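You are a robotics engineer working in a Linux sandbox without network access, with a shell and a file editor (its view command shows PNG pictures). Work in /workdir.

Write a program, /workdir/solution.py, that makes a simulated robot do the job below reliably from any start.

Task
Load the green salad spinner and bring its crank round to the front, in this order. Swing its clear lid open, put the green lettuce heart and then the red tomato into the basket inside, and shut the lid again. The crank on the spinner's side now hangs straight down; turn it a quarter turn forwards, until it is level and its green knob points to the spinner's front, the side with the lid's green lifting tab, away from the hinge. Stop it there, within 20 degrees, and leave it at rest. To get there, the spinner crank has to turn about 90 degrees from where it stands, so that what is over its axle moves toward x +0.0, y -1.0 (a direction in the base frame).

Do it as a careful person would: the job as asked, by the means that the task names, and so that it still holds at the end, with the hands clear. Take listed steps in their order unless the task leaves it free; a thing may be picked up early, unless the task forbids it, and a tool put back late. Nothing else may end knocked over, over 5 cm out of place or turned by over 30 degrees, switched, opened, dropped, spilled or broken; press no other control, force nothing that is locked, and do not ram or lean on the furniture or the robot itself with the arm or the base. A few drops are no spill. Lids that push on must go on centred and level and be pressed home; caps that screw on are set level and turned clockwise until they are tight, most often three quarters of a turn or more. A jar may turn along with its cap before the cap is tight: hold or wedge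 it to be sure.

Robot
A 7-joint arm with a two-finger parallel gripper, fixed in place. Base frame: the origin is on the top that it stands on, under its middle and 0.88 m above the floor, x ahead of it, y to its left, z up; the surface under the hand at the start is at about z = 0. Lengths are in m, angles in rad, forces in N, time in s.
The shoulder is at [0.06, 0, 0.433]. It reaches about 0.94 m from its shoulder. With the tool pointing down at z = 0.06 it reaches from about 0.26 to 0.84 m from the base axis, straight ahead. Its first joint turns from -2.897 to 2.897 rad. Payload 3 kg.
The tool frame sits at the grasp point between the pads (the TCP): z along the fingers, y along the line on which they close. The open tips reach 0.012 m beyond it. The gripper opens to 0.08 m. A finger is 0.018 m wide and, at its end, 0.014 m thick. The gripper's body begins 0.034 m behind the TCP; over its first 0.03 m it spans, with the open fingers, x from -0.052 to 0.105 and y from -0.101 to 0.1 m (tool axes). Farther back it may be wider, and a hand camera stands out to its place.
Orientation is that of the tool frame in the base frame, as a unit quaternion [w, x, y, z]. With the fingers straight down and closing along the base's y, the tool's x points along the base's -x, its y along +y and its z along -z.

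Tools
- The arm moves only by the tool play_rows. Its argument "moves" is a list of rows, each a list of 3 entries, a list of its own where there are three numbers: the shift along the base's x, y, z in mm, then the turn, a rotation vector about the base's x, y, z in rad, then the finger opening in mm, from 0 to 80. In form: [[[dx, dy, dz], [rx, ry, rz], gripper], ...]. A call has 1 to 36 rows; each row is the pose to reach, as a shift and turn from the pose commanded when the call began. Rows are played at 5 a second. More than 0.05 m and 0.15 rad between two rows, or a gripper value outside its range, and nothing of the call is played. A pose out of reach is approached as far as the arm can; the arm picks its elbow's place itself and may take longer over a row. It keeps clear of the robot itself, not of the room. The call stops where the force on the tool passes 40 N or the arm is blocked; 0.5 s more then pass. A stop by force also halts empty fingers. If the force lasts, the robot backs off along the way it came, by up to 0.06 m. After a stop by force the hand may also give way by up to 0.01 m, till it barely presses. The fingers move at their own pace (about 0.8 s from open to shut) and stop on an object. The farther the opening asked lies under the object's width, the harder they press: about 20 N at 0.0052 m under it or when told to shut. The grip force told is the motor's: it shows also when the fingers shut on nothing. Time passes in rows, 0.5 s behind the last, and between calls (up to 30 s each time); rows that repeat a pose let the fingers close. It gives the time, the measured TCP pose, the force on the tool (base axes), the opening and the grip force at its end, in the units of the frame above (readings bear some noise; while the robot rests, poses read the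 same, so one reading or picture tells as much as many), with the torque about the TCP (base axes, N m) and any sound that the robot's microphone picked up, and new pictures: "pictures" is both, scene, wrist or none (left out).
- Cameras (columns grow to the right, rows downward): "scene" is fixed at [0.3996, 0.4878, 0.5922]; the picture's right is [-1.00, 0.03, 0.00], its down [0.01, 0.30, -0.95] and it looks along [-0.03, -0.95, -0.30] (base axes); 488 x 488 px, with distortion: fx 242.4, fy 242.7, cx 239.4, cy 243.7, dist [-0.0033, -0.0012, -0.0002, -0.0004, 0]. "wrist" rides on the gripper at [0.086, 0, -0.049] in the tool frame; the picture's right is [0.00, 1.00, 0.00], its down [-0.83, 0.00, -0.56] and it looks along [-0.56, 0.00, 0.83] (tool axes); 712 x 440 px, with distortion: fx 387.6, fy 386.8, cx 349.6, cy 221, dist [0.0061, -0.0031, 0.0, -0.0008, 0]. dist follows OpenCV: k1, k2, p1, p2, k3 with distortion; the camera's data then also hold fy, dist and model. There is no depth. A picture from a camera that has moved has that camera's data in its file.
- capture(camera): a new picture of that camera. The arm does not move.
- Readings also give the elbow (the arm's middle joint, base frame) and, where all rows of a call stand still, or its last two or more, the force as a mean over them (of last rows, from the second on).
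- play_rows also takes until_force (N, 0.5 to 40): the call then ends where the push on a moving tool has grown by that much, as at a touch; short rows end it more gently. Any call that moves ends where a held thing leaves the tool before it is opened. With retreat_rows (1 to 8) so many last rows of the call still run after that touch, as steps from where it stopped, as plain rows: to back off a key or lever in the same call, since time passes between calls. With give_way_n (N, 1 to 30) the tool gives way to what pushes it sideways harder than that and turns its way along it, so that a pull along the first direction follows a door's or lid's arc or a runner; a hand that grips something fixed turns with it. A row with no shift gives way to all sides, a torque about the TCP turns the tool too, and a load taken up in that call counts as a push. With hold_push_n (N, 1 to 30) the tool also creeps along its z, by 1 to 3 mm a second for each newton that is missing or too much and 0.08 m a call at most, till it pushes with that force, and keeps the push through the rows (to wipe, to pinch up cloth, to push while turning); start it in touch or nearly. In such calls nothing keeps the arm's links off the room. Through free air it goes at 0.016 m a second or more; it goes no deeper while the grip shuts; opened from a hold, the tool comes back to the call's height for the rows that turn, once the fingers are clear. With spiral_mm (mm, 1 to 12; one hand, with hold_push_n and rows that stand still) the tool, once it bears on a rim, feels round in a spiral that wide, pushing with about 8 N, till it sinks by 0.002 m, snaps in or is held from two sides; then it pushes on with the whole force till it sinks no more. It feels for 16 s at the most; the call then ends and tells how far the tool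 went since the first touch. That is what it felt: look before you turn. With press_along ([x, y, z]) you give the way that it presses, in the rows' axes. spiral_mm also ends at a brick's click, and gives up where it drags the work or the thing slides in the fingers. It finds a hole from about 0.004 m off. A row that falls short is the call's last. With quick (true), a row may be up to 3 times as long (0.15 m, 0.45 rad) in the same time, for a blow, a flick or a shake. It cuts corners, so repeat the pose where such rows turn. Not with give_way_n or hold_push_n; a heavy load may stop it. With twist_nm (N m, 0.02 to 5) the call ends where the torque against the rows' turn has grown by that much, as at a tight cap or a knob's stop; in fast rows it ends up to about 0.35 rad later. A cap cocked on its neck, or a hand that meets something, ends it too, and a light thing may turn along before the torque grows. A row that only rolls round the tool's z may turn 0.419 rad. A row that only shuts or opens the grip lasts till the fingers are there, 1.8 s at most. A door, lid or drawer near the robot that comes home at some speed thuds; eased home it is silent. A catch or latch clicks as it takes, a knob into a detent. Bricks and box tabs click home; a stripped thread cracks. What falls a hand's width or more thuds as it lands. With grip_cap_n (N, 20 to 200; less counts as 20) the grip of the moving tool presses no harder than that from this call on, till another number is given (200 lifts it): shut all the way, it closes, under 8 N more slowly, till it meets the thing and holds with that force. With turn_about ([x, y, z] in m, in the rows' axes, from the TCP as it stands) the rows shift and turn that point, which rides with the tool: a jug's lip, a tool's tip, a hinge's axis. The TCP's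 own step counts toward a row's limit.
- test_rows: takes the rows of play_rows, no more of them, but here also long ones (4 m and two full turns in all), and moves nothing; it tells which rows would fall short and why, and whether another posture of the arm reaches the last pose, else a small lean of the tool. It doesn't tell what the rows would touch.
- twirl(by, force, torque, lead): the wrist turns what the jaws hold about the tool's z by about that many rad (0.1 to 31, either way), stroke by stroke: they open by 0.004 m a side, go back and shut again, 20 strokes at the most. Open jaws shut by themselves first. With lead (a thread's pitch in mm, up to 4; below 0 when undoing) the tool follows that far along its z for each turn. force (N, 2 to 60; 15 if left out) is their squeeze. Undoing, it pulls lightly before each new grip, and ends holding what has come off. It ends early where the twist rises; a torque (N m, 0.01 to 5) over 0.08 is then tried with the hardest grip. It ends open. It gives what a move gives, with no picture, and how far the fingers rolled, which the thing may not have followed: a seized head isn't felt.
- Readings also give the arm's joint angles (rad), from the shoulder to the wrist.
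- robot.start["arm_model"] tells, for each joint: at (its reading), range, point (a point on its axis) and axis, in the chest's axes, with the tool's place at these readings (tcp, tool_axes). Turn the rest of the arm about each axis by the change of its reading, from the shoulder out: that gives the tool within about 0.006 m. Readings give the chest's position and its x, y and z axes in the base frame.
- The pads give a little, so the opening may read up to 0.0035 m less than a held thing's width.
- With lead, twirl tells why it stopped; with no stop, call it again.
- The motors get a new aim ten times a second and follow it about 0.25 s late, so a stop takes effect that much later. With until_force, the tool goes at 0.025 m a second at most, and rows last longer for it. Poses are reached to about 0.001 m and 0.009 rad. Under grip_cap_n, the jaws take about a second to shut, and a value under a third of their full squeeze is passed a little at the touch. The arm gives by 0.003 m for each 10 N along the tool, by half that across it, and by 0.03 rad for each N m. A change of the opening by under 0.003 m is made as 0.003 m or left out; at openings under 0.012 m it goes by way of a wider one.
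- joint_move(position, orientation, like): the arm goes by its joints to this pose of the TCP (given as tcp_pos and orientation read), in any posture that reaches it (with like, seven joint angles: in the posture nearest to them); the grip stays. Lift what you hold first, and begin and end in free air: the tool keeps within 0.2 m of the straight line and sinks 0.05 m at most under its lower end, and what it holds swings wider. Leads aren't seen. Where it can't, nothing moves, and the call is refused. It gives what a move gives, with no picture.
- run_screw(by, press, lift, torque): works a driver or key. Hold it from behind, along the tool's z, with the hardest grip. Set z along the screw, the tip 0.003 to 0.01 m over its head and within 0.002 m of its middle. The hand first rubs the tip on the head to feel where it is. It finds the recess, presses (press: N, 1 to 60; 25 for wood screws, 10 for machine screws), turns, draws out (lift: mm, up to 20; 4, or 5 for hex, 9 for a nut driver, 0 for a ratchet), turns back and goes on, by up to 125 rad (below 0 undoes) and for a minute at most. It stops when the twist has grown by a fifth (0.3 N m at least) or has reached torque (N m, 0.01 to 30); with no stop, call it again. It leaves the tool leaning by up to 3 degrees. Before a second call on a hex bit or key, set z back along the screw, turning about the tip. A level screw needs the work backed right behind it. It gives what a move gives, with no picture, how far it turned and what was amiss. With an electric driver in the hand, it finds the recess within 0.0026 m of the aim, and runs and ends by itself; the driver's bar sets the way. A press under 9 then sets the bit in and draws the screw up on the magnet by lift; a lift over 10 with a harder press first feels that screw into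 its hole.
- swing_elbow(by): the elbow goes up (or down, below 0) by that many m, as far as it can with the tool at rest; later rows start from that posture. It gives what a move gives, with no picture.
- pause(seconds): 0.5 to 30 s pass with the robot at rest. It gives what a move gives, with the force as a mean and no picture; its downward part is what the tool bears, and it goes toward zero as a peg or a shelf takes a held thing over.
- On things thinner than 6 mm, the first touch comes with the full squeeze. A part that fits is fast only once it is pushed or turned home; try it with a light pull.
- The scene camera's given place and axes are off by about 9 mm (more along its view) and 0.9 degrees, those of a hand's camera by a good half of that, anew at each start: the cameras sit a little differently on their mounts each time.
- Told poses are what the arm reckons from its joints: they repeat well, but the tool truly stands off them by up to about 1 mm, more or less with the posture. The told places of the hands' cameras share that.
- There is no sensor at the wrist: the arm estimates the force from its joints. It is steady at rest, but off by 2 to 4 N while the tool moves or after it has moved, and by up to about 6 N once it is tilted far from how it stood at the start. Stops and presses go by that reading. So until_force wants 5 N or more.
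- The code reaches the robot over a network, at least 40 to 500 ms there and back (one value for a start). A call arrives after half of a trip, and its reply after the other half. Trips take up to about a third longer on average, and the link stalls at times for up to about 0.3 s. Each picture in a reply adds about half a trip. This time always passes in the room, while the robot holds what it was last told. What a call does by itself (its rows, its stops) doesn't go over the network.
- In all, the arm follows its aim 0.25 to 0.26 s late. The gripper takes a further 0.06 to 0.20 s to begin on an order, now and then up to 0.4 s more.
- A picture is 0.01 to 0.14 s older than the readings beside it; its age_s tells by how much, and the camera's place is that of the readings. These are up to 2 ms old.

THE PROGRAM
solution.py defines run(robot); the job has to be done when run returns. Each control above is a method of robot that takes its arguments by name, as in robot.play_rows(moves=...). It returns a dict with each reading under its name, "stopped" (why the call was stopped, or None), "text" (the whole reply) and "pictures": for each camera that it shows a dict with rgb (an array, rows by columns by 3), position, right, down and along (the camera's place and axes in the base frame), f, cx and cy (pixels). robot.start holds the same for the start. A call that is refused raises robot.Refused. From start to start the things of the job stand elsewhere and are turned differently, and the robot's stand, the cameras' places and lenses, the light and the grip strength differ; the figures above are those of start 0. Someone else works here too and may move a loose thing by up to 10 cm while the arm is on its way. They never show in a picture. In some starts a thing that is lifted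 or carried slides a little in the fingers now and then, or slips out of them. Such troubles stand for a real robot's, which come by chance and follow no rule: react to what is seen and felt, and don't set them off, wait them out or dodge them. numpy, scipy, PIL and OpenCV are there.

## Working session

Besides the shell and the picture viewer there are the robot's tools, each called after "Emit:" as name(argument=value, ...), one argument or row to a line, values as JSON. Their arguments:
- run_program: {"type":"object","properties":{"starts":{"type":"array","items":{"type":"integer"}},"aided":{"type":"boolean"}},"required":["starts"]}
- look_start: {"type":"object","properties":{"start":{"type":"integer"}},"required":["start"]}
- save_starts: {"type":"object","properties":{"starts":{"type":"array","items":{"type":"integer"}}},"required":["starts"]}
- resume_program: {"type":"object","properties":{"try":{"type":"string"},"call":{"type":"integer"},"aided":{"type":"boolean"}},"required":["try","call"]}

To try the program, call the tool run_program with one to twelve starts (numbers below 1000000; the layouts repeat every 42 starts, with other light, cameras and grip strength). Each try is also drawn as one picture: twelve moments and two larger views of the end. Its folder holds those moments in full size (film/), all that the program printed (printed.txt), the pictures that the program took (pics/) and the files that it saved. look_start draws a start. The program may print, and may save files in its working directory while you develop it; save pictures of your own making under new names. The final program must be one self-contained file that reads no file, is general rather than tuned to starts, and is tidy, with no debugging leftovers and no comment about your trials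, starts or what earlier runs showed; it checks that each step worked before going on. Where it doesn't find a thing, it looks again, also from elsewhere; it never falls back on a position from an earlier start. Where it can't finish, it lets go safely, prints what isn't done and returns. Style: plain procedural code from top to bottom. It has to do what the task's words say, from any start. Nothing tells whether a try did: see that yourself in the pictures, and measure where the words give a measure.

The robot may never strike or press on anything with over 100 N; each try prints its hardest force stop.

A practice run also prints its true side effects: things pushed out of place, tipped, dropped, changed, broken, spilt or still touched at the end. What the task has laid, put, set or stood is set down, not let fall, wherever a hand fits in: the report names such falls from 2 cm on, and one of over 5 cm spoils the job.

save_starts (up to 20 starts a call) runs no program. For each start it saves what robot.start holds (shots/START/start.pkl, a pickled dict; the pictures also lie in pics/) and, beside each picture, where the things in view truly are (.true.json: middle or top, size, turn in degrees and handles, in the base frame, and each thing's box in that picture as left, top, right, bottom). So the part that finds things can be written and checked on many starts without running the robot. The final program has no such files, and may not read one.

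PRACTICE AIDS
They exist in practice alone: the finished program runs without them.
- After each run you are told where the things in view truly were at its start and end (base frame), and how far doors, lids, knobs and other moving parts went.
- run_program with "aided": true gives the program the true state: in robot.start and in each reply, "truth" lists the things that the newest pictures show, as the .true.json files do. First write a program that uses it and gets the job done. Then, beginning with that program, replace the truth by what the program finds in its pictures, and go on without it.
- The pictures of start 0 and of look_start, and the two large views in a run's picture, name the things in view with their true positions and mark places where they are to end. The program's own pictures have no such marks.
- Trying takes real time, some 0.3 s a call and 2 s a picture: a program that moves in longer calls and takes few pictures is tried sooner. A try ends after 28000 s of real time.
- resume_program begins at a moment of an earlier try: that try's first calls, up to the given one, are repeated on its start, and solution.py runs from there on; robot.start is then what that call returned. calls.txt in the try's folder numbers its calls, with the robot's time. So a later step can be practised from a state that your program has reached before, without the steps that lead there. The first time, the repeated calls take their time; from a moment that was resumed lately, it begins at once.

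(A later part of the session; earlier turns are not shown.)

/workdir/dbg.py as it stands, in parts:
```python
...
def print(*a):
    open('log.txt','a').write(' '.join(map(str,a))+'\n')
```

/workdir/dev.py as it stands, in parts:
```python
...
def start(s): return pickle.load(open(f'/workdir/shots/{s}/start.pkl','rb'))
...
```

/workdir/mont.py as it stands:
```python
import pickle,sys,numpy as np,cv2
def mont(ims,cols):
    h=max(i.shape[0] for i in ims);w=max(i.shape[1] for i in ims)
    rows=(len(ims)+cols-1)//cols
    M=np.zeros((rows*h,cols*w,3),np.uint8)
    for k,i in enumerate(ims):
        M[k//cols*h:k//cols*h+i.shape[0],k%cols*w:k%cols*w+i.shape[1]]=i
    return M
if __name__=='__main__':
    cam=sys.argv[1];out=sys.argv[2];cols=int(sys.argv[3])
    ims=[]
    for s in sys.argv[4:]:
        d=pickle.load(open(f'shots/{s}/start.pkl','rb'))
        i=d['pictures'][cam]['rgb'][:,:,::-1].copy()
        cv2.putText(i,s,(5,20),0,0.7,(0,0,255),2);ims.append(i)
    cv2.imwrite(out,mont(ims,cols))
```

```bash
cd /workdir && cat exp3.py dbg.py dev.py calib.py mock.py
```

```text
import json
def _shot(job,tag,cam='wrist'):
    r=job['robot'].capture(camera=cam)
    t=r.get('truth');t=t['things'] if isinstance(t,dict) else t
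    for x in t:job.setdefault('T',{})[x['name']]=x
    job['k']=job.get('k',0)+1
    import pickle
    pickle.dump(dict(pic=r['pictures'][cam],truth={k:v for k,v in job['T'].items() if k.split()[0] in('spinner','lettuce','tomato')},pose=job['pose'],gap=job['gap'],tag=tag,seen=[x['name'] for x in t]),open('shot_%02d_%s.pkl'%(job['k'],tag),'wb'))
def _tp(job):
    L=job['T']['spinner lid'];a=np.array(L['axis']);yaw=np.arctan2(a[1],a[0])
    o=np.array(L['pivot'])+turn(UP,yaw)@[0,0.125,0];job['place']=np.array([o[0],o[1],yaw]);job['lid']=max(0,np.radians(L['now']))
def measure_lid(job):
    _shot(job,'lid');_tp(job);print('LID',job['place'].round(4),job['T']['spinner lid']['now'])
def measure_crank(job):
    k=from_spinner(job['place'],AXLE);F=turn(UP,job['place'][2])
    for ds in ([(0.3,-0.1,-1),(0.1,-0.2,-1)],[(0.15,-0.8,-1),(0.3,-0.6,-1),(0,-0.6,-1)]):
        print('view',view_from(job,k,[F@d for d in ds],0.27));_shot(job,'crank')
    _tp(job);job['crank']=np.radians(job['T']['spinner crank']['now']-90);print('CRANK',job['place'].round(4),job['T']['spinner crank']['now'])
def measure_item(job,item):
    _shot(job,item['name'].split()[0]);t=job['T'][item['name']];item['middle']=np.array(t['centre']);item['heading']=np.radians(t['yaw']);print('ITEM',t['centre'],t['yaw'])
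def find_item(job,item):
    m=np.array(job['T'][item['name']]['centre']);o=unit(np.append(m[:2],0));s=np.cross(UP,o)
    print('view',view_from(job,m,[-UP,-UP-0.4*o,-UP+0.4*o,-UP+0.5*s,-UP-0.5*s],0.34));measure_item(job,item);return True
def look_in(job):
    F=turn(UP,job['place'][2])
    print('view',view_from(job,from_spinner(job['place'],(0,0,0.08)),[F@d for d in[(0,-0.25,-1),(0,0,-1)]],0.33));_shot(job,'basket');_tp(job)
    job['inside']=[np.array(job['T'][n]['centre']) for n in('lettuce heart','tomato') if np.linalg.norm(np.array(job['T'][n]['centre'])[:2]-job['place'][:2])<0.1]
    print('INSIDE',[to_spinner(job['place'],x).round(3) for x in job['inside']])
def run(robot):
    job=_job(robot);robot=job['robot']
    t=robot.start['truth'];job['T']={x['name']:x for x in (t['things'] if isinstance(t,dict) else t)};_tp(job);job['kitchen']=job['place'];job['inside']=[]
    w=robot.start['pictures']['wrist'];p,R=job['pose'];job['mount']=((np.array(w['position'])-p)@R,unit(np.array(w['along'])@R))
    F=turn(UP,job['place'][2])
    follow(job,[(p+F@[0,0.08,0],R)]);_shot(job,'first')
    for t,ds,d,tu in (((-0.03,0,0.12),[(0,-0.7,-1),(0.4,-0.6,-1),(-0.4,-0.6,-1),(0,-0.35,-1)],0.42,False),((-0.04,0,0.12),[(0.25,-0.1,-1),(0,-0.1,-1)],0.34,True),((0,0.12,0.166),[(0,-0.15,-1),(0,0.3,-1)],0.18,True)):
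        print('view',view_from(job,from_spinner(job['place'],t),[F@x for x in ds],d,tu));_shot(job,'spinner')
    _shot(job,'scene','scene')
    print('OPEN',swing_lid(job,np.radians(97),np.radians(5)))
    for item in({'name':'lettuce heart','grip height':0.027,'length':0.081,'width':0.05},{'name':'tomato','grip height':0.029,'length':0.06,'width':0.06}):
      for k in range(3):
        n=len(job['inside'])
        if pick(job,item):print('PUT',put_in(job,item))
        else:print('PICK FAILED')
        look_in(job)
        if len(job['inside'])>n:break
    print('SHUT',swing_lid(job,0,np.radians(1)))
    print('TURN',turn_crank(job))


# ---- development only
import time as _time
def _wrap(robot):
    class W:
        start=robot.start;Refused=robot.Refused
        def __getattr__(s,n):
            f=getattr(robot,n)
            def g(**k):
                s.n=s.__dict__.get('n',0)+1
                try:r=f(**k)
                except robot.Refused as e:
                    print('#%d'%s.n,n,'REFUSED',e);raise
                if n=='test_rows':print('#%d'%s.n,n,r['text'][:200])
                elif n!='capture':
                    x=''
                    if 'like' in k:x='dlike %.2f'%np.abs(np.array(k['like'])-r['joint angles']).max()
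                    odd={a:b for a,b in r.items() if a not in('stopped','text','time','tcp_pos','orientation','wrist_force','moment','finger_gap','finger_force','joint angles','elbow',"joints allow a turn about the tool's z of",'chest position','chest axes','truth','pictures')}
                    open('log.txt','a').write(' '.join(map(str,('#%d'%s.n,n[:5],'t',r['time'],'p',r['tcp_pos'],'q',np.round(r['joint angles'],2).tolist(),'F',r['wrist_force'],'gap',r['finger_gap'],r['finger_force'],x,(r['stopped'] or '')[:80],{a:str(b)[:80] for a,b in odd.items() if not a.startswith('stopped') and a!='mean force'} or '')))+'\n')
                return r
            return g
    return W()
def _true(job,name):
    t=job['reply'].get('truth') or job['robot'].start['truth']
    t=t['things'] if isinstance(t,dict) else t
    return [x for x in t if x['name']==name][0]
def _trueplace(job):
    L=_true(job,'spinner lid');a=np.array(L['axis']);yaw=np.arctan2(a[1],a[0])
    o=np.array(L['pivot'])+turn(UP,yaw)@[0,0.125,0];return np.array([o[0],o[1],yaw])
def _job(robot):
    robot=_wrap(robot);job=dict(robot=robot,arm=read_arm(robot.start),lid=0.0,opening=0.08,place=None);note(job,robot.start);job['aim']=job['pose'];return job

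def print(*a):
    open('log.txt','a').write(' '.join(map(str,a))+'\n')
import pickle,json,glob,os,numpy as np,cv2
from scipy.spatial.transform import Rotation as Rot
from mont import mont
def truth(s):
    T={}
    for c in('scene','wrist'):
        for t in json.load(open(f'/workdir/shots/{s}/pics/000_{c}.true.json'))['things']:
            T.setdefault(t['name'],{}).update(t)
    return T
def sframe(s):
    T=truth(s%42 if not os.path.exists(f'/workdir/shots/{s}') else s);L=T['spinner lid']
    f=np.array(L['handles'][0])-L['pivot'];f[2]=0;f/=np.linalg.norm(f)
    a=np.round(np.arctan2(f[1],f[0])/(np.pi/4))*np.pi/4;f=np.array([np.cos(a),np.sin(a),0])
    o=np.array(L['pivot'])+0.125*f;o[2]=0
    R=np.array([[f[1],-f[0],0],f,[0,0,1]]).T
    return o,R
def start(s): return pickle.load(open(f'/workdir/shots/{s}/start.pkl','rb'))
def loadpic(png):
    p=json.load(open(png[:-4]+'.json'))
    for k in('position','right','down','along','dist'): p[k]=np.array(p[k],float)
    p['rgb']=cv2.imread(png)[:,:,::-1].copy();return p
def proj(p,P):
    P=np.atleast_2d(P)-p['position'];z=P@p['along'];x=P@p['right']/z;y=P@p['down']/z
    k1,k2,p1,p2,k3=p['dist'];r=x*x+y*y;g=1+k1*r+k2*r*r+k3*r**3
    return np.c_[p['f']*(x*g+2*p1*x*y+p2*(r+2*x*x))+p['cx'],p['fy']*(y*g+p1*(r+2*y*y)+2*p2*x*y)+p['cy']]
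def ray(p,uv):
    K=np.array([[p['f'],0,p['cx']],[0,p['fy'],p['cy']],[0,0,1]])
    n=cv2.undistortPoints(np.array(uv,float).reshape(-1,1,2),K,p['dist']).reshape(-1,2)
    return n[:,:1]*p['right']+n[:,1:]*p['down']+p['along']
def onz(p,uv,z):
    d=ray(p,uv);return p['position']+d*((z-p['position'][2])/d[:,2:])
def tri(obs):
    A=np.zeros((3,3));b=np.zeros(3)
    for p,uv in obs:
        d=ray(p,uv)[0];d/=np.linalg.norm(d);M=np.eye(3)-np.outer(d,d);A+=M;b+=M@p['position']
    return np.linalg.solve(A,b)
def ortho(p,o,R,z,xr,yr,res=0.001,grid=0.05):
    xs=np.arange(xr[0],xr[1],res);ys=np.arange(yr[1],yr[0],-res)
    X,Y=np.meshgrid(xs,ys);P=np.c_[X.ravel(),Y.ravel(),np.full(X.size,z)]@R.T+o
    uv=proj(p,P).astype(np.float32);uv[(P-p['position'])@p['along']<0.02]=-9
    im=cv2.remap(p['rgb'][:,:,::-1],uv[:,0].reshape(X.shape),uv[:,1].reshape(X.shape),cv2.INTER_CUBIC).copy()
    ov=im.copy()
    for g in np.arange(np.ceil(xr[0]/grid)*grid,xr[1],grid):
        c=int(round((g-xr[0])/res));cv2.line(ov,(c,0),(c,len(ys)),(255,255,0),1);cv2.putText(im,'%d'%round(g*1000),(c+1,10),0,0.35,(0,0,255));cv2.putText(ov,'%d'%round(g*1000),(c+1,10),0,0.35,(0,0,255))
    for g in np.arange(np.ceil(yr[0]/grid)*grid,yr[1],grid):
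        c=int(round((yr[1]-g)/res));cv2.line(ov,(0,c),(len(xs),c),(255,255,0),1);cv2.putText(im,'%d'%round(g*1000),(0,c-1),0,0.35,(0,0,255));cv2.putText(ov,'%d'%round(g*1000),(0,c-1),0,0.35,(0,0,255))
    return cv2.addWeighted(im,0.7,ov,0.3,0)
from dev import *
from scipy.optimize import least_squares
def corr(p,x):
    C=np.c_[p['right'],p['down'],p['along']];q=dict(p)
    q['position']=p['position']+C@x[:3];C=C@Rot.from_rotvec(x[3:6]).as_matrix()
    q['right'],q['down'],q['along']=C.T
    if len(x)>6:q['f']=p['f']*(1+x[6]);q['fy']=p['fy']*(1+x[6])
    return q
def handeye(P,nf=7):
    sift=cv2.SIFT_create(3000,contrastThreshold=0.01);F=[]
    for p in P:
        g=cv2.cvtColor(p['rgb'],cv2.COLOR_RGB2GRAY);m=np.full(g.shape,255,np.uint8);m[320:]=0
        F.append(sift.detectAndCompute(cv2.createCLAHE(2,(4,4)).apply(g),m))
    M=[]
    for i in range(len(P)):
        for j in range(i):
            if np.linalg.norm(P[i]['position']-P[j]['position'])<0.03:continue
            ms=[a for a,b in cv2.BFMatcher().knnMatch(F[i][1],F[j][1],k=2) if a.distance<0.7*b.distance]
            if len(ms)>5:M.append((i,j,np.array([F[i][0][a.queryIdx].pt for a in ms]),np.array([F[j][0][a.trainIdx].pt for a in ms])))
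    def res(x):
        Q=[corr(p,x) for p in P];o=[]
        for i,j,a,b in M:
            da=ray(Q[i],a);db=ray(Q[j],b);t=Q[j]['position']-Q[i]['position']
            na=np.cross(t,db);nb=np.cross(t,da)
            o.append(387*np.sum(da*na,1)/np.sqrt(np.sum(na**2,1)+np.sum(nb**2,1)))
        return np.concatenate(o)
    x=np.zeros(nf)
    for fs in (5,2,0.6): x=least_squares(res,x,loss='cauchy',f_scale=fs,x_scale=0.005).x
    r=res(x);print(len(r),np.mean(abs(r)<1),np.median(abs(r)),(x*1000).round(1))
    return x
if __name__=='__main__':
    P=[loadpic(f) for f in sorted(glob.glob('runs/00[45]_start0/pics/*_wrist.png'))]
    handeye(P,7);x=handeye(P,6);np.save('my/he0.npy',x)
"""kinematic mock for planning checks: python mock.py solutionfile starts..."""
import sys,os,copy,time,runpy,numpy as np,dev
from scipy.spatial.transform import Rotation
def make(S,s):
    st=dev.start(s);T=copy.deepcopy(dev.truth(s));arm=S['read_arm'](st);o,F=dev.sframe(s);place=np.array([o[0],o[1],np.arctan2(F[1,0],F[0,0])])
    T['spinner lid']['axis']=F[:,0].tolist()
    T.setdefault('spinner crank',{'name':'spinner crank','now':90.0})
    T.setdefault('lettuce heart',{'name':'lettuce heart','centre':(o+F@[-0.097,0.3,0.024]).tolist(),'yaw':np.degrees(place[2])+5})
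    class R:
        class Refused(Exception):pass
        start=dict(st,truth=list(T.values()));q=np.array(st['joint angles']);gap=0.08;held=None;t=0;short=0;way=0
        def pose(s):
            p,r,_,_=S['forward'](arm,s.q[None]);return p[0],r[0]
        def rep(s,stop=None):
            p,r=s.pose();x,y,z,w=Rotation.from_matrix(r).as_quat()
            if s.held=='lid':
                l=S['to_spinner'](place,p)-S['HINGE'];T['spinner lid']['now']=max(0,np.degrees(np.arctan2(l[2],l[1])))
            elif s.held=='crank':
                l=S['to_spinner'](place,p-[0,0,0.004])-S['AXLE'];T['spinner crank']['now']=90+np.degrees(np.arctan2(l[1],-l[2]))
            elif s.held:T[s.held]['centre']=p.tolist()
            return {'stopped':stop,'text':'','time':round(s.t,1),'tcp_pos':p.round(4).tolist(),'orientation':[w,x,y,z],'wrist_force':[0,0,0],'finger_gap':s.gap,'finger_force':9*bool(s.held),'joint angles':s.q.tolist(),'truth':list(T.values()),'pictures':{'wrist':None,'scene':None}}
        def capture(s,camera):return s.rep()
        def play_rows(s,moves,**k):
            p0,r0=s.pose()
            for d,w,g in moves:
                q,e=S['settle'](arm,s.q[None],(p0+np.array(d)/1000,Rotation.from_rotvec(w).as_matrix()@r0),6);s.q=q[0];s.t+=0.2
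                if e[0]>0.003:s.short+=1;break
                if s.held and g/1000>s.gap:s.held=None
                if not s.held:
                    p=s.pose()[0];s.gap=g/1000
                    for n,c,w in(('lid',S['from_spinner'](place,S['on_lid'](S['TAB_GRIP'],np.radians(T['spinner lid']['now']))),0.06),('crank',S['from_spinner'](place,S['knob_at'](np.radians(T['spinner crank']['now']-90))),0.024),('tomato',T['tomato']['centre'],0.06),('lettuce heart',T['lettuce heart']['centre'],0.05)):
                        if np.linalg.norm(p-c)<0.025 and g/1000<w:s.held=n;s.gap=w
            s.t+=0.6;return s.rep()
        def joint_move(s,position,orientation,like):
            w,x,y,z=orientation;s.way+=np.abs(np.array(like)-s.q).max();q,e=S['settle'](arm,np.array([like]),(np.array(position),Rotation.from_quat([x,y,z,w]).as_matrix()),6);s.q=q[0];s.t+=1.8;return s.rep()
    return R()
if __name__=='__main__':
    S=runpy.run_path(sys.argv[1])
    for s in map(int,sys.argv[2:]):
        d=f'/tmp/mock/{s}';os.makedirs(d,exist_ok=True);os.chdir(d);open('log.txt','w');r=make(S,s);t=time.time();S['run'](r)
        L=[l.strip() for l in open('log.txt') if l.split()[0] in('OPEN','PUT','PICK','SHUT','TURN','view')]
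        print(s,'cpu %.0f sim %.0f way %.1f short %d'%(time.time()-t,r.t,r.way,r.short),[l for l in L if l!='view True'],flush=True)
```

```bash
cd /workdir && cat mont.py && ls runs/016_start0 runs/016_start1 runs/016_start17 | head -150 && python3 -c "
import pickle
d=pickle.load(open('runs/016_start0/shot_02_spinner.pkl','rb'));print({k:(v if k!='rgb' else v.shape) for k,v in d['pic'].items()});print(d['truth'])
s=pickle.load(open('shots/0/start.pkl','rb'));print(s.keys());print(s['text'][:3000])"
```

```text
import pickle,sys,numpy as np,cv2
def mont(ims,cols):
    h=max(i.shape[0] for i in ims);w=max(i.shape[1] for i in ims)
    rows=(len(ims)+cols-1)//cols
    M=np.zeros((rows*h,cols*w,3),np.uint8)
    for k,i in enumerate(ims):
        M[k//cols*h:k//cols*h+i.shape[0],k%cols*w:k%cols*w+i.shape[1]]=i
    return M
if __name__=='__main__':
    cam=sys.argv[1];out=sys.argv[2];cols=int(sys.argv[3])
    ims=[]
    for s in sys.argv[4:]:
        d=pickle.load(open(f'shots/{s}/start.pkl','rb'))
        i=d['pictures'][cam]['rgb'][:,:,::-1].copy()
        cv2.putText(i,s,(5,20),0,0.7,(0,0,255),2);ims.append(i)
    cv2.imwrite(out,mont(ims,cols))
runs/016_start0:
calls.txt
film
film.png
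log.txt
pics
printed.txt
shot_01_first.pkl
shot_02_spinner.pkl
shot_03_spinner.pkl
shot_04_spinner.pkl
shot_05_scene.pkl
shot_06_lid.pkl
shot_07_lid.pkl
shot_08_lid.pkl
shot_09_lid.pkl
shot_10_lid.pkl
shot_11_lid.pkl
shot_12_lettuce.pkl
shot_13_lettuce.pkl
shot_14_lettuce.pkl
shot_15_above.pkl
shot_16_basket.pkl
shot_17_tomato.pkl
shot_18_tomato.pkl
shot_19_tomato.pkl
shot_20_above.pkl
shot_21_basket.pkl
shot_22_lid.pkl
shot_23_lid.pkl
shot_24_lid.pkl
shot_25_lid.pkl
shot_26_lid.pkl
shot_27_lid.pkl
shot_28_crank.pkl
shot_29_crank.pkl
shot_30_crank.pkl
shot_31_crank.pkl
shot_32_crank.pkl
shot_33_crank.pkl
solution.py

runs/016_start1:
calls.txt
film
film.png
log.txt
pics
printed.txt
shot_01_first.pkl
shot_02_spinner.pkl
shot_03_spinner.pkl
shot_04_spinner.pkl
shot_05_scene.pkl
shot_06_lid.pkl
shot_07_lid.pkl
shot_08_lid.pkl
shot_09_lid.pkl
shot_10_lid.pkl
shot_11_lid.pkl
shot_12_lettuce.pkl
shot_13_lettuce.pkl
shot_14_lettuce.pkl
shot_15_lettuce.pkl
shot_16_lettuce.pkl
shot_17_lettuce.pkl
shot_18_lettuce.pkl
shot_19_lettuce.pkl
shot_20_lettuce.pkl
shot_21_lettuce.pkl
shot_22_lettuce.pkl
shot_23_lettuce.pkl
shot_24_lettuce.pkl
shot_25_lettuce.pkl
shot_26_lettuce.pkl
shot_27_basket.pkl
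shot_28_lettuce.pkl
shot_29_lettuce.pkl
shot_30_lettuce.pkl
shot_31_lettuce.pkl
shot_32_lettuce.pkl
shot_33_lettuce.pkl
shot_34_lettuce.pkl
shot_35_lettuce.pkl
shot_36_lettuce.pkl
shot_37_lettuce.pkl
shot_38_lettuce.pkl
shot_39_lettuce.pkl
shot_40_lettuce.pkl
shot_41_lettuce.pkl
shot_42_lettuce.pkl
shot_43_basket.pkl
shot_44_lettuce.pkl
shot_45_lettuce.pkl
shot_46_lettuce.pkl
shot_47_lettuce.pkl
shot_48_lettuce.pkl
shot_49_lettuce.pkl
shot_50_lettuce.pkl
shot_51_lettuce.pkl
shot_52_lettuce.pkl
shot_53_lettuce.pkl
shot_54_lettuce.pkl
shot_55_lettuce.pkl
shot_56_lettuce.pkl
shot_57_lettuce.pkl
shot_58_lettuce.pkl
shot_59_basket.pkl
shot_60_tomato.pkl
shot_61_tomato.pkl
shot_62_tomato.pkl
shot_63_above.pkl
shot_64_basket.pkl
shot_65_lid.pkl
shot_66_lid.pkl
shot_67_lid.pkl
shot_68_lid.pkl
shot_69_lid.pkl
shot_70_lid.pkl
shot_71_crank.pkl
shot_72_crank.pkl
shot_73_crank.pkl
shot_74_crank.pkl
shot_75_crank.pkl
shot_76_crank.pkl
solution.py

runs/016_start17:
calls.txt
film
film.png
log.txt
pics
printed.txt
shot_01_first.pkl
shot_02_spinner.pkl
shot_03_spinner.pkl
shot_04_spinner.pkl
shot_05_scene.pkl
shot_06_lid.pkl
shot_07_lid.pkl
shot_08_lid.pkl
shot_09_lid.pkl
shot_10_lid.pkl
shot_11_lid.pkl
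shot_12_lettuce.pkl
shot_13_lettuce.pkl
shot_14_lettuce.pkl
shot_15_lettuce.pkl
shot_16_lettuce.pkl
{'position': array([-0.1585, -0.323 ,  0.7091]), 'right': array([ 1.3e-03,  1.0e+00, -1.0e-04]), 'down': array([ 0.8278, -0.0011,  0.5609]), 'along': array([ 0.5609, -0.0009, -0.8278]), 'f': 387.6, 'cx': 349.6, 'cy': 221.0, 'fy': 386.8, 'dist': array([ 0.0061, -0.0031,  0.    , -0.0008,  0.    ]), 'model': 'radial', 'age_s': 0.052, 'rgb': (440, 712, 3)}
{'spinner lid': {'name': 'spinner lid', 'centre': [0.28, -0.477, 0.168], 'handles': [[0.28, -0.346, 0.166]], 'moves': 'turns', 'axis': [1.0, 0.0, 0.0], 'pivot': [0.28, -0.605, 0.165], 'now': -0.0, 'shut_open': [0.0, 100.0]}, 'lettuce heart': {'name': 'lettuce heart', 'centre': [0.183, -0.18, 0.024], 'size': [0.081, 0.05, 0.034], 'yaw': -175.0, 'tilt': 8, 'foot_top_z': [0.001, 0.047]}, 'tomato': {'name': 'tomato', 'centre': [0.544, -0.093, 0.024], 'size': [0.06, 0.06, 0.05], 'yaw': 118.0, 'tilt': 6, 'foot_top_z': [-0.006, 0.053]}, 'spinner crank': {'name': 'spinner crank', 'centre': [0.08, -0.48, 0.042], 'handles': [[0.07, -0.48, 0.032]], 'moves': 'turns', 'axis': [1.0, 0.0, 0.0], 'pivot': [0.11, -0.48, 0.074], 'now': 90.0, 'shut_open': [0.0, 360.0]}, 'spinner basket inside': {'name': 'spinner basket inside', 'top': [0.28, -0.48, 0.049], 'size': [0.13, 0.13], 'yaw': 90.0}}
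dict_keys(['stopped', 'text', 'time', 'tcp_pos', 'orientation', 'wrist_force', 'moment', 'finger_gap', 'finger_force', 'joint angles', 'elbow', 'chest position', 'chest axes', 'pictures', 'arm_model'])
time: 0.0
tcp_pos: [-0.0721, -0.4044, 0.6599]
orientation: [0.0, 0.001, 1.0, 0.0]
wrist_force: [0.0, 0.0, 0.0]
moment: [0.0, 0.0, 0.0]
finger_gap: 0.0799
finger_force: 0.2
joint angles: [-1.789, -0.379, -0.073, 1.876, -0.028, 1.642, -1.857]
elbow: [0.063, 0.0409, 0.7569]
chest position: [-0.0002, -0.0001, 0.433]
chest axes: [[1.0, -0.0002, 0.0], [0.0002, 1.0, 0.0], [0.0, 0.0, 1.0]]
```

```bash
cd /workdir && cat > shotsheet.py <<'E'
import sys,pickle,glob,cv2,numpy as np
from mont import mont
run=sys.argv[1];out=sys.argv[2];cols=int(sys.argv[3]);sc=float(sys.argv[4]);ims=[]
for k in sys.argv[5:]:
    f=glob.glob('runs/%s/shot_%02d_*.pkl'%(run,int(k)))[0];d=pickle.load(open(f,'rb'))
    i=cv2.resize(d['pic']['rgb'][:,:,::-1],None,fx=sc,fy=sc,interpolation=cv2.INTER_AREA);cv2.putText(i,f.split('/')[-1][5:-4],(4,14),0,0.5,(0,0,255),1);ims.append(i)
cv2.imwrite(out,mont(ims,cols))
E
python3 shotsheet.py 016_start0 my/a.png 3 0.75 1 2 3 4 6 7 9 11 12 13 14 16; python3 shotsheet.py 016_start0 my/b.png 3 0.75 17 19 21 22 25 27 28 29 30 31 32 33
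```

```text
(no output)
```

View /workdir/my/a.png

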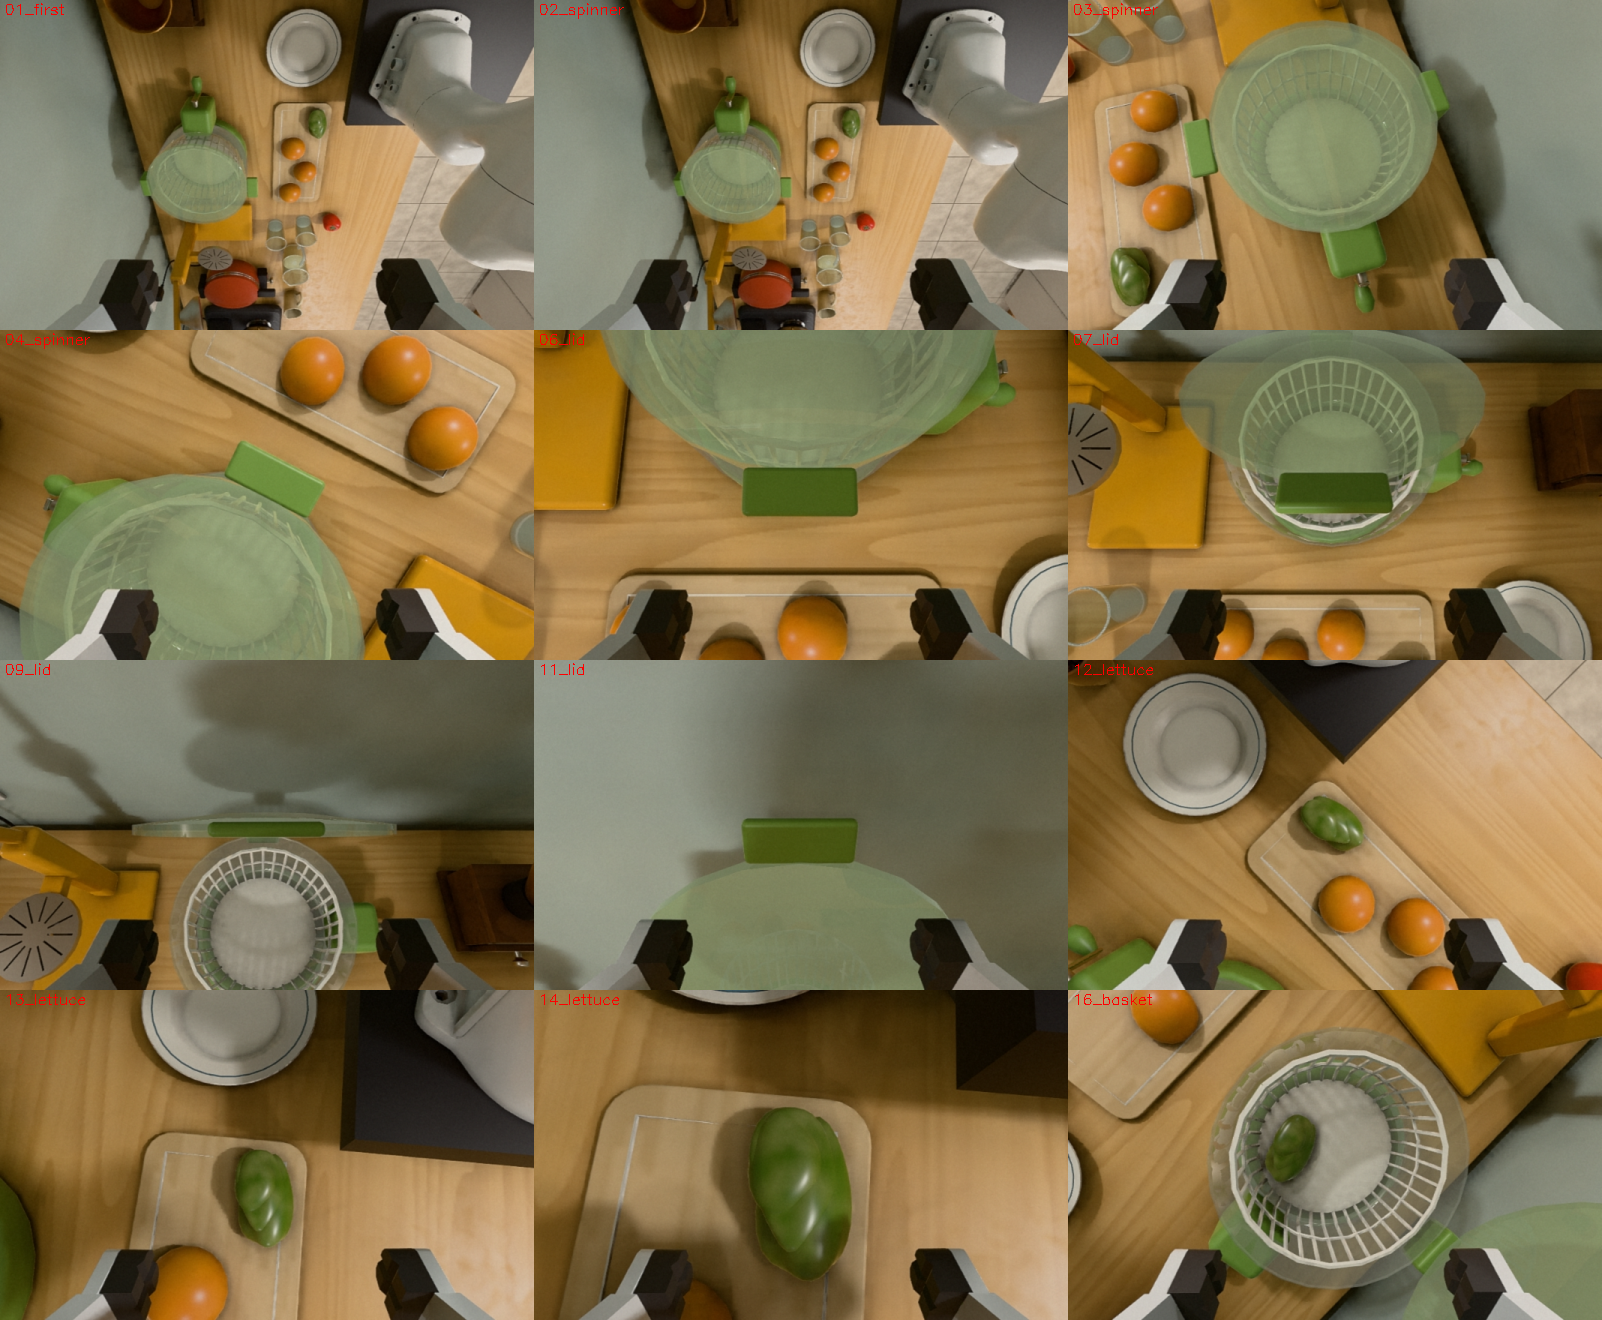

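View /workdir/my/b.png

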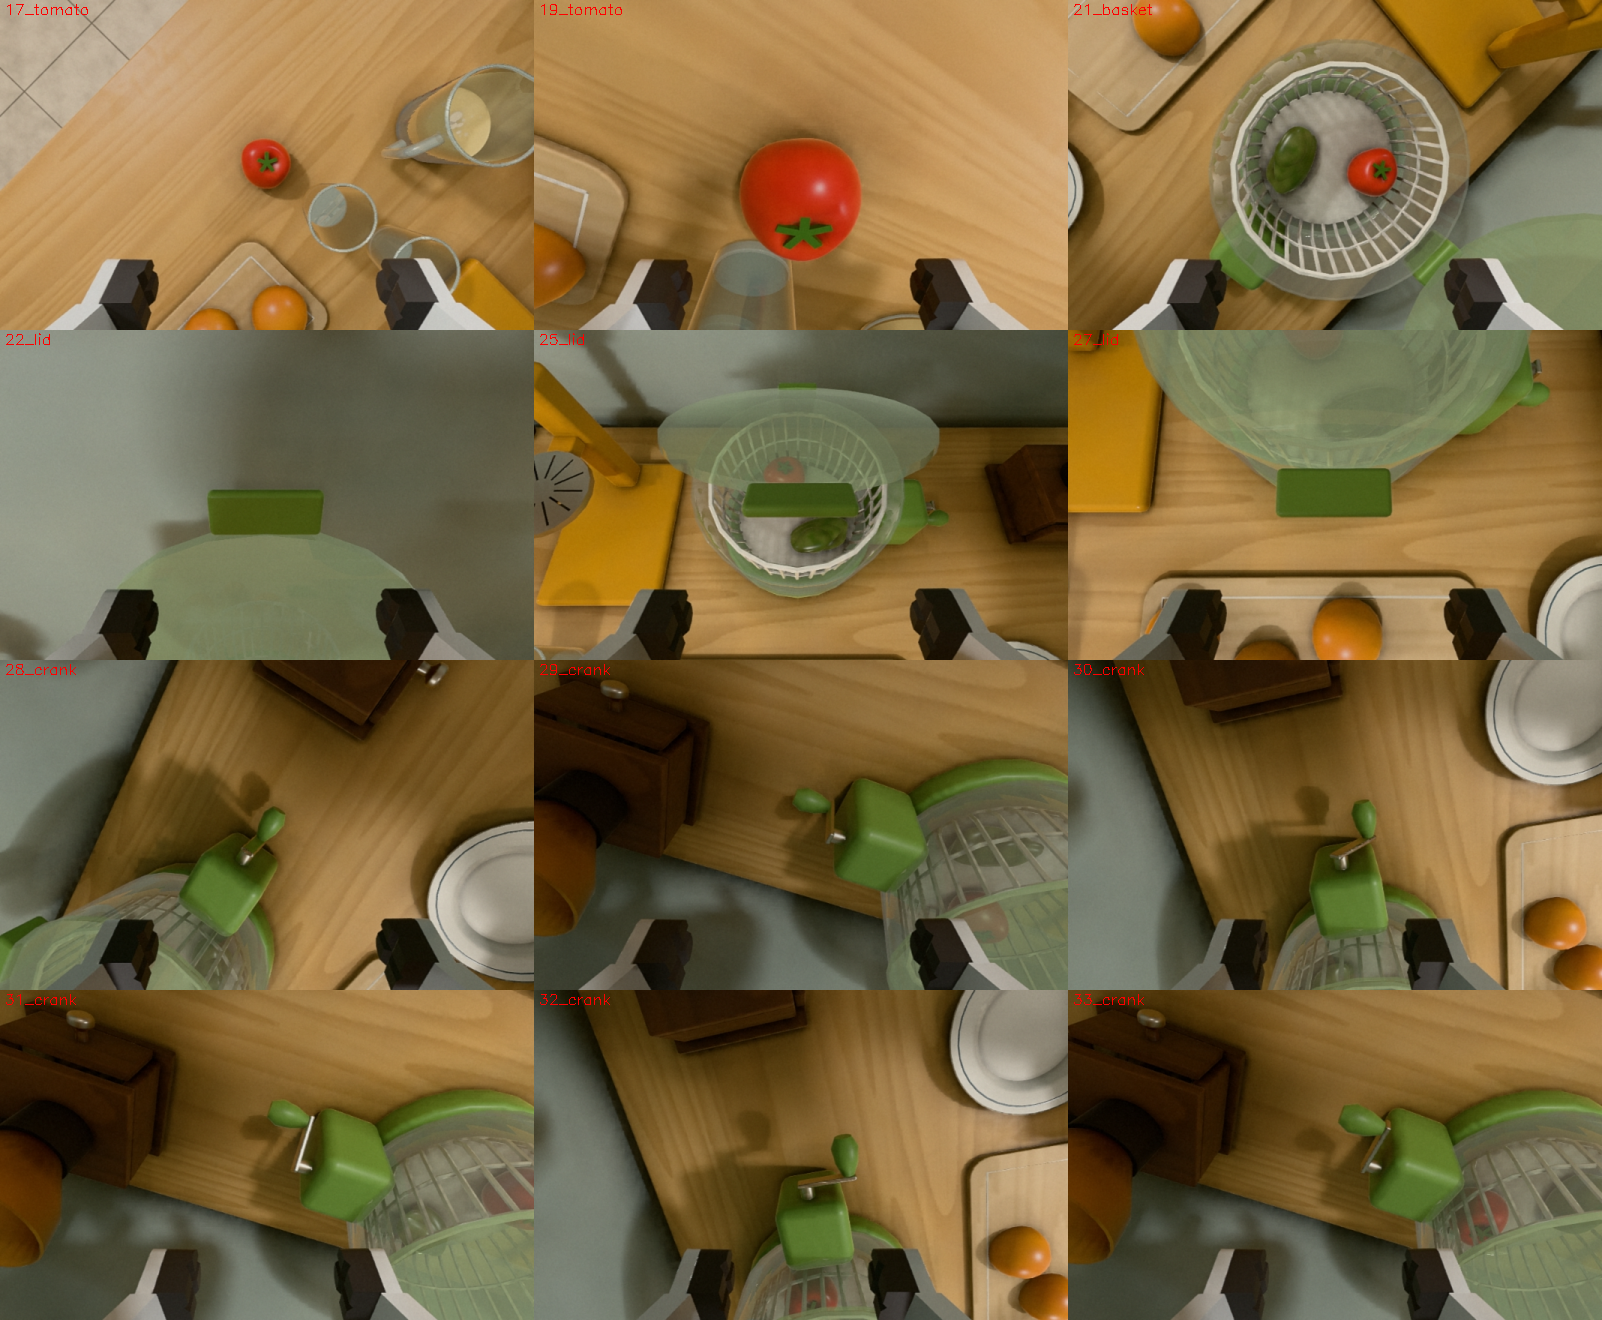

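```bash
cd /workdir && head -20 runs/016_start0/log.txt | cut -c1-260; python3 - <<'E'
from dev import *
ims=[]
for s in (1,3,5,8,10,13,17,21,27,33,39,44):
    d=start(s);a=cv2.resize(d['pictures']['scene']['rgb'][:,:,::-1],(300,300),interpolation=cv2.INTER_AREA);b=cv2.resize(d['pictures']['wrist']['rgb'][:,:,::-1],(485,300),interpolation=cv2.INTER_AREA)
    i=np.hstack([a,b]);cv2.putText(i,str(s),(4,18),0,0.7,(0,0,255),2);ims.append(i)
cv2.imwrite('my/a.png',mont(ims,2))
E
```

```text
#1 play_ t 1.2 p [-0.0719, -0.3246, 0.6598] q [-1.81, -0.6, -0.1, 2.05, -0.05, 1.69, -1.89] F [-0.3, -1.2, 0.0] gap 0.0799 0.2   
#3 joint_move REFUSED it found no way there; nothing moved
view False
#5 joint t 6.0 p [-0.0423, -0.2679, 0.601] q [-1.93, -0.75, -0.28, 2.34, 0.41, 1.74, -1.27] F [0.4, 0.2, 0.5] gap 0.0799 0.1 dlike 0.06  
#6 joint t 7.7 p [-0.0153, -0.2411, 0.609] q [-2.1, -0.9, -0.42, 2.63, 0.89, 1.79, -0.67] F [2.9, -2.9, -1.2] gap 0.0799 0.0 dlike 0.06  
#7 joint t 9.5 p [0.0311, -0.3855, 0.5001] q [-1.81, -0.53, -0.26, 2.61, 1.03, 1.34, 0.12] F [-0.2, -1.4, 0.3] gap 0.0799 0.1 dlike 0.06  
#8 joint t 11.4 p [0.1394, -0.4432, 0.3505] q [-1.55, -0.18, -0.07, 2.6, 1.18, 0.9, 0.92] F [0.6, -1.5, 0.8] gap 0.0799 0.1 dlike 0.03  
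view True
#10 joint t 13.2 p [0.2429, -0.4069, 0.3029] q [-1.36, 0.03, 0.05, 2.4, 0.58, 1.04, 0.51] F [0.3, -0.9, 0.0] gap 0.0799 0.0 dlike 0.12  
#11 joint t 14.8 p [0.2993, -0.3859, 0.2615] q [-0.95, 0.24, -0.06, 2.18, -0.01, 1.19, 0.11] F [-1.3, -1.1, -0.6] gap 0.0799 0.1 dlike 0.01  
view True
#14 joint t 19.1 p [0.2745, -0.352, 0.2316] q [-0.44, 0.16, -0.36, 2.5, -0.8, 0.96, 0.01] F [1.1, -2.0, 0.1] gap 0.0799 0.1 dlike 0.00  
#15 joint t 20.9 p [0.3006, -0.2556, 0.1928] q [0.09, 0.08, -0.67, 2.81, -1.59, 0.72, -0.07] F [-0.1, -2.2, -2.1] gap 0.0799 0.1 dlike 0.01  
#16 joint t 22.4 p [0.2935, -0.2702, 0.1742] q [0.41, 0.27, -1.06, 2.78, -1.93, 0.48, -0.0] F [2.3, 1.1, -1.9] gap 0.0799 0.0 dlike 0.04  
#17 joint t 24.0 p [0.28, -0.2936, 0.2155] q [0.81, 0.47, -1.55, 2.75, -2.25, 0.19, 0.04] F [1.0, -1.5, -2.1] gap 0.0799 0.1 dlike 0.04  
LID [ 0.28 -0.48  0.  ] -0.0
#19 play_ t 25.0 p [0.2799, -0.2936, 0.2153] q [0.81, 0.47, -1.55, 2.75, -2.25, 0.19, 0.04] F [0.9, -1.6, -2.1] gap 0.0799 0.1   
#20 play_ t 28.4 p [0.2798, -0.3428, 0.1655] q [0.2, 0.48, -1.0, 2.59, -2.44, 0.31, 0.2] F [0.4, 1.0, -0.7] gap 0.0799 0.2   
#21 play_ t 29.9 p [0.2797, -0.3426, 0.1655] q [0.2, 0.48, -1.0, 2.59, -2.44, 0.31, 0.2] F [0.9, 1.6, 0.5] gap 0.0601 19.8   
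#22 play_ t 36.9 p [0.2798, -0.3841, 0.3055] q [0.72, 0.52, -1.77, 2.52, -2.37, -0.09, -0.08] F [-0.4, -0.1, -1.5] gap 0.0601 20.0   
```

View /workdir/my/a.png

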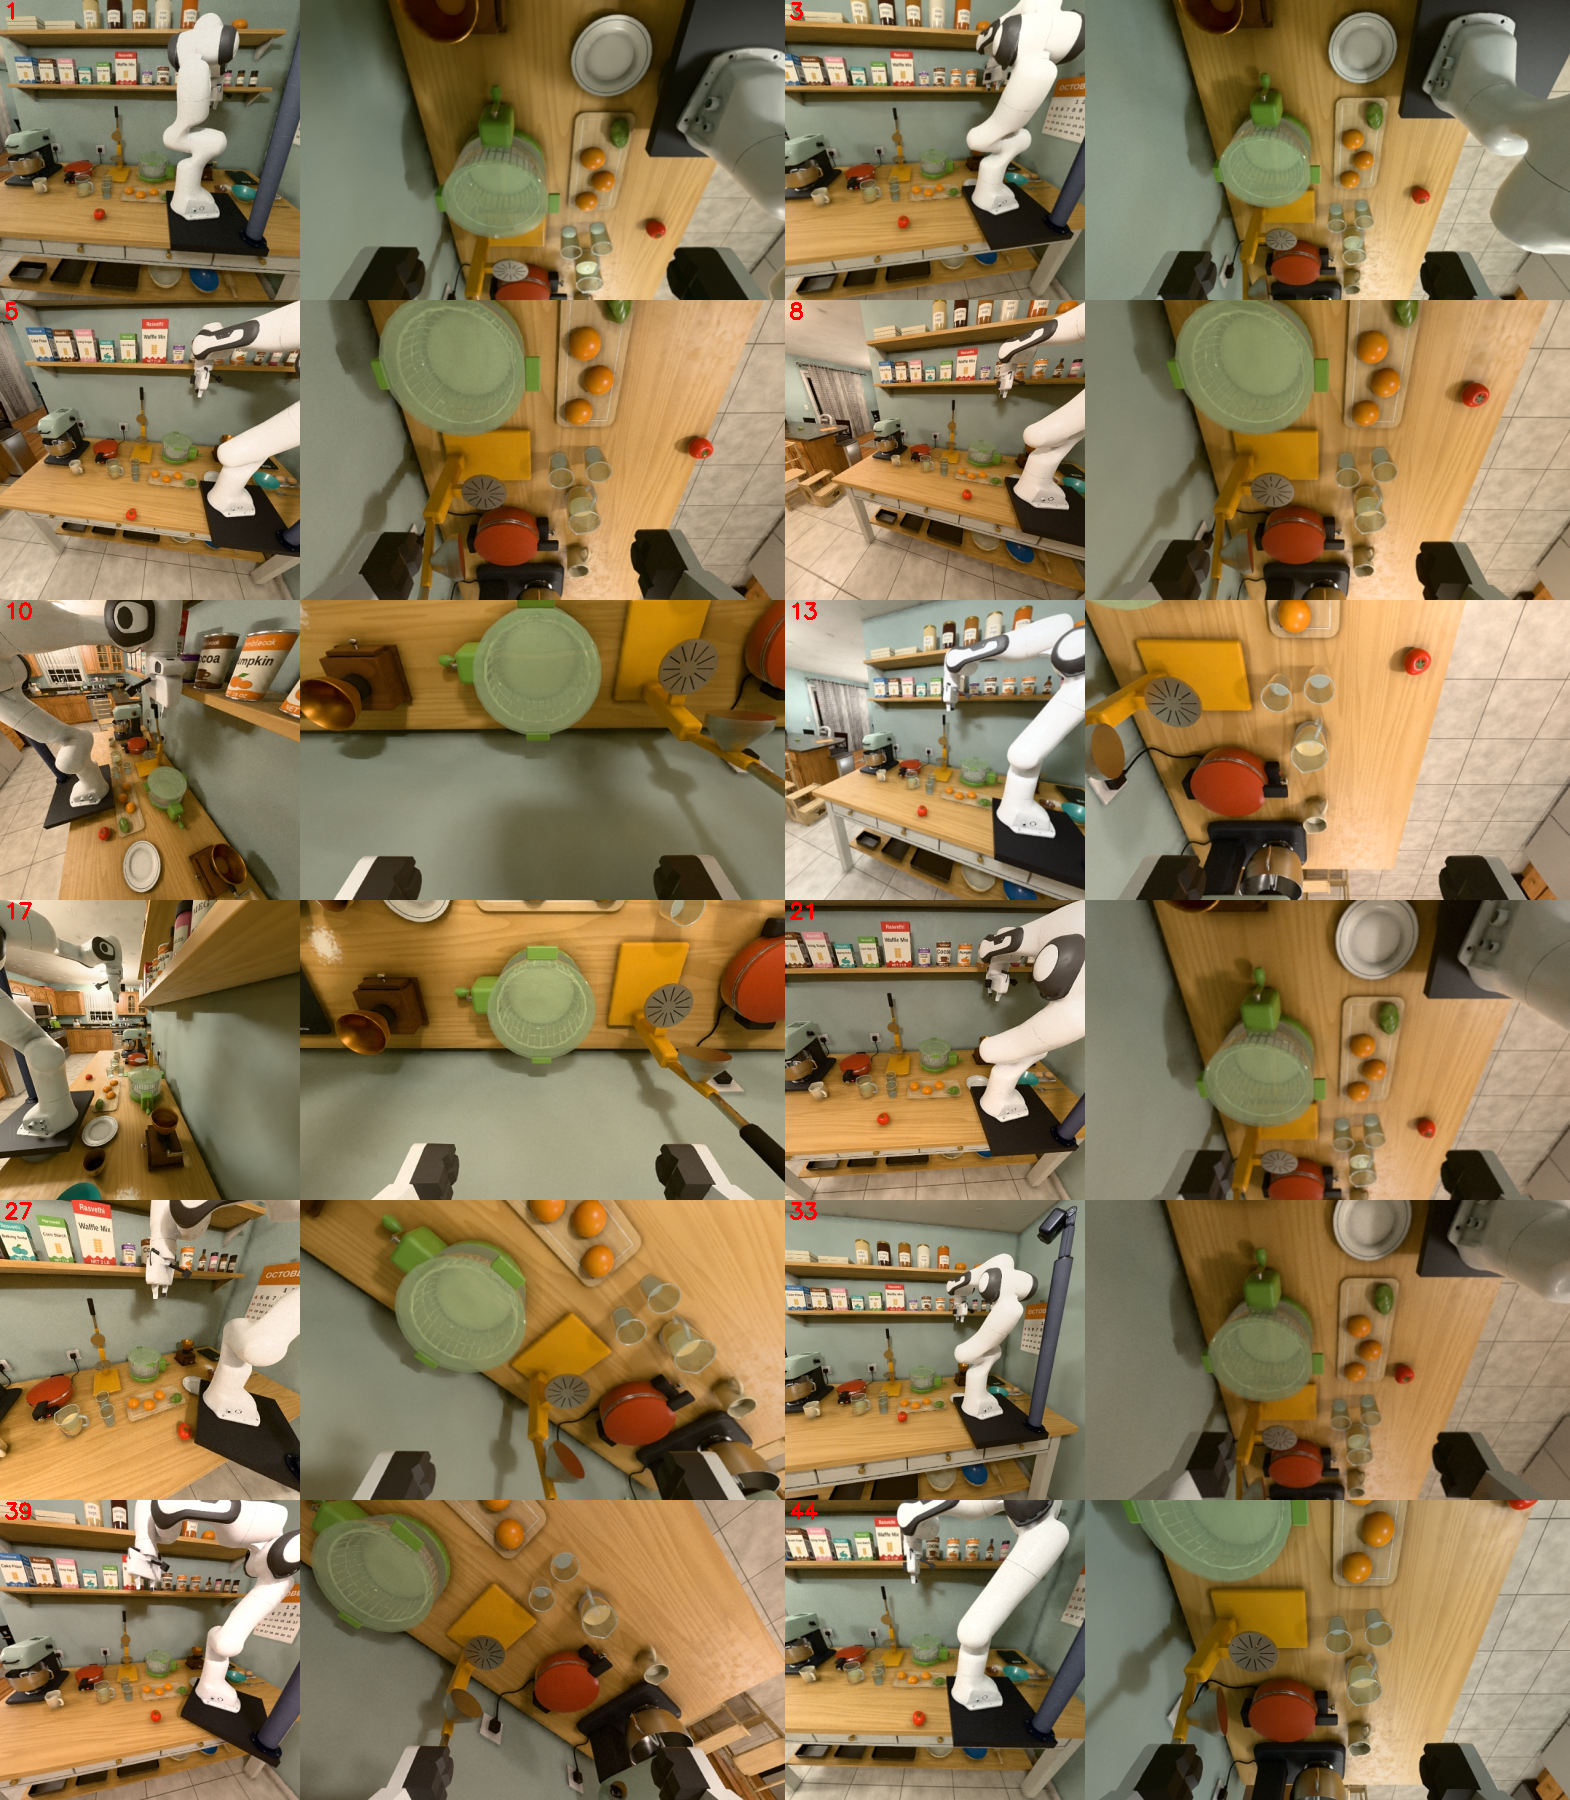

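```bash
cd /workdir && head -8 runs/016_start0/calls.txt | cut -c1-400; grep -n -B2 REFUSED runs/016_*/log.txt | cut -c1-230 | head -40; grep -c joint runs/016_*/log.txt
```

```text
1 1.2 s play_rows
2 1.3 s capture
3 2.8 s capture
4 6.0 s joint_move
5 7.7 s joint_move
6 9.5 s joint_move
7 11.4 s joint_move
8 11.5 s capture
runs/016_start0/log.txt-1-#1 play_ t 1.2 p [-0.0719, -0.3246, 0.6598] q [-1.81, -0.6, -0.1, 2.05, -0.05, 1.69, -1.89] F [-0.3, -1.2, 0.0] gap 0.0799 0.2   
runs/016_start0/log.txt:2:#3 joint_move REFUSED it found no way there; nothing moved
--
runs/016_start10/log.txt-11-#13 joint t 15.4 p [0.359, -0.1962, 0.3422] q [-0.13, -0.38, -0.3, 2.68, -0.52, 1.06, -1.04] F [1.7, 0.6, -0.2] gap 0.0801 0.0 dlike 0.01  
runs/016_start10/log.txt-12-#14 joint t 17.4 p [0.3384, -0.2092, 0.3323] q [0.27, -0.69, -0.85, 2.79, -0.9, 1.06, -1.88] F [1.9, -0.2, 0.1] gap 0.0801 0.0 dlike 0.03  
runs/016_start10/log.txt:13:#15 joint_move REFUSED it found no way there; nothing moved
runs/016_start0/log.txt:51
runs/016_start1/log.txt:93
runs/016_start10/log.txt:37
runs/016_start17/log.txt:84
```

```bash
cd /workdir && python3 - <<'E'
import dev,numpy as np
np.set_printoptions(precision=3,suppress=True,linewidth=200)
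s=dev.start(0);m=s['arm_model']
for k,v in m.items():print(k,np.array(v))
E
cat offl.py; nproc; free -g | head -2
```

```text
at [-1.79  -0.379 -0.073  1.876 -0.028  1.643 -1.858]
range [[-2.862  2.862]
 [-1.728  1.728]
 [-2.862  2.862]
 [ 0.105  3.037]
 [-2.862  2.862]
 [-0.576  3.124]
 [-3.648  2.077]]
point [[ 0.06   0.     0.   ]
 [ 0.06   0.     0.   ]
 [ 0.085  0.114  0.294]
 [ 0.063  0.041  0.324]
 [-0.047 -0.32   0.434]
 [-0.047 -0.32   0.434]
 [-0.072 -0.404  0.327]]
axis [[ 0.     0.     1.   ]
 [ 0.976 -0.217  0.   ]
 [ 0.08   0.361  0.929]
 [ 0.959 -0.283  0.027]
 [-0.284 -0.956  0.072]
 [ 0.959 -0.285 -0.001]
 [-0.     0.    -1.   ]]
slides [False False False False False False False]
tcp [-0.072 -0.404  0.227]
tool_axes [[-1.     0.002  0.   ]
 [ 0.002  1.     0.   ]
 [-0.     0.    -1.   ]]
import glob,time,dev
exec(open('/workdir/src/10_model.py').read())
np.set_printoptions(precision=2,suppress=True,linewidth=200)
def mkjob(s):
    st=dev.start(s);o,R=dev.sframe(s)
    return dict(arm=read_arm(st),joints=np.array(st['joint angles']),place=np.array([o[0],o[1],np.arctan2(R[1,0],R[0,0])]),lid=0.0)
LAY=[0,1,9,10,17,27,39]
2
               total        used        free      shared  buff/cache   available
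Mem:               3           0           3           0           0           3
```

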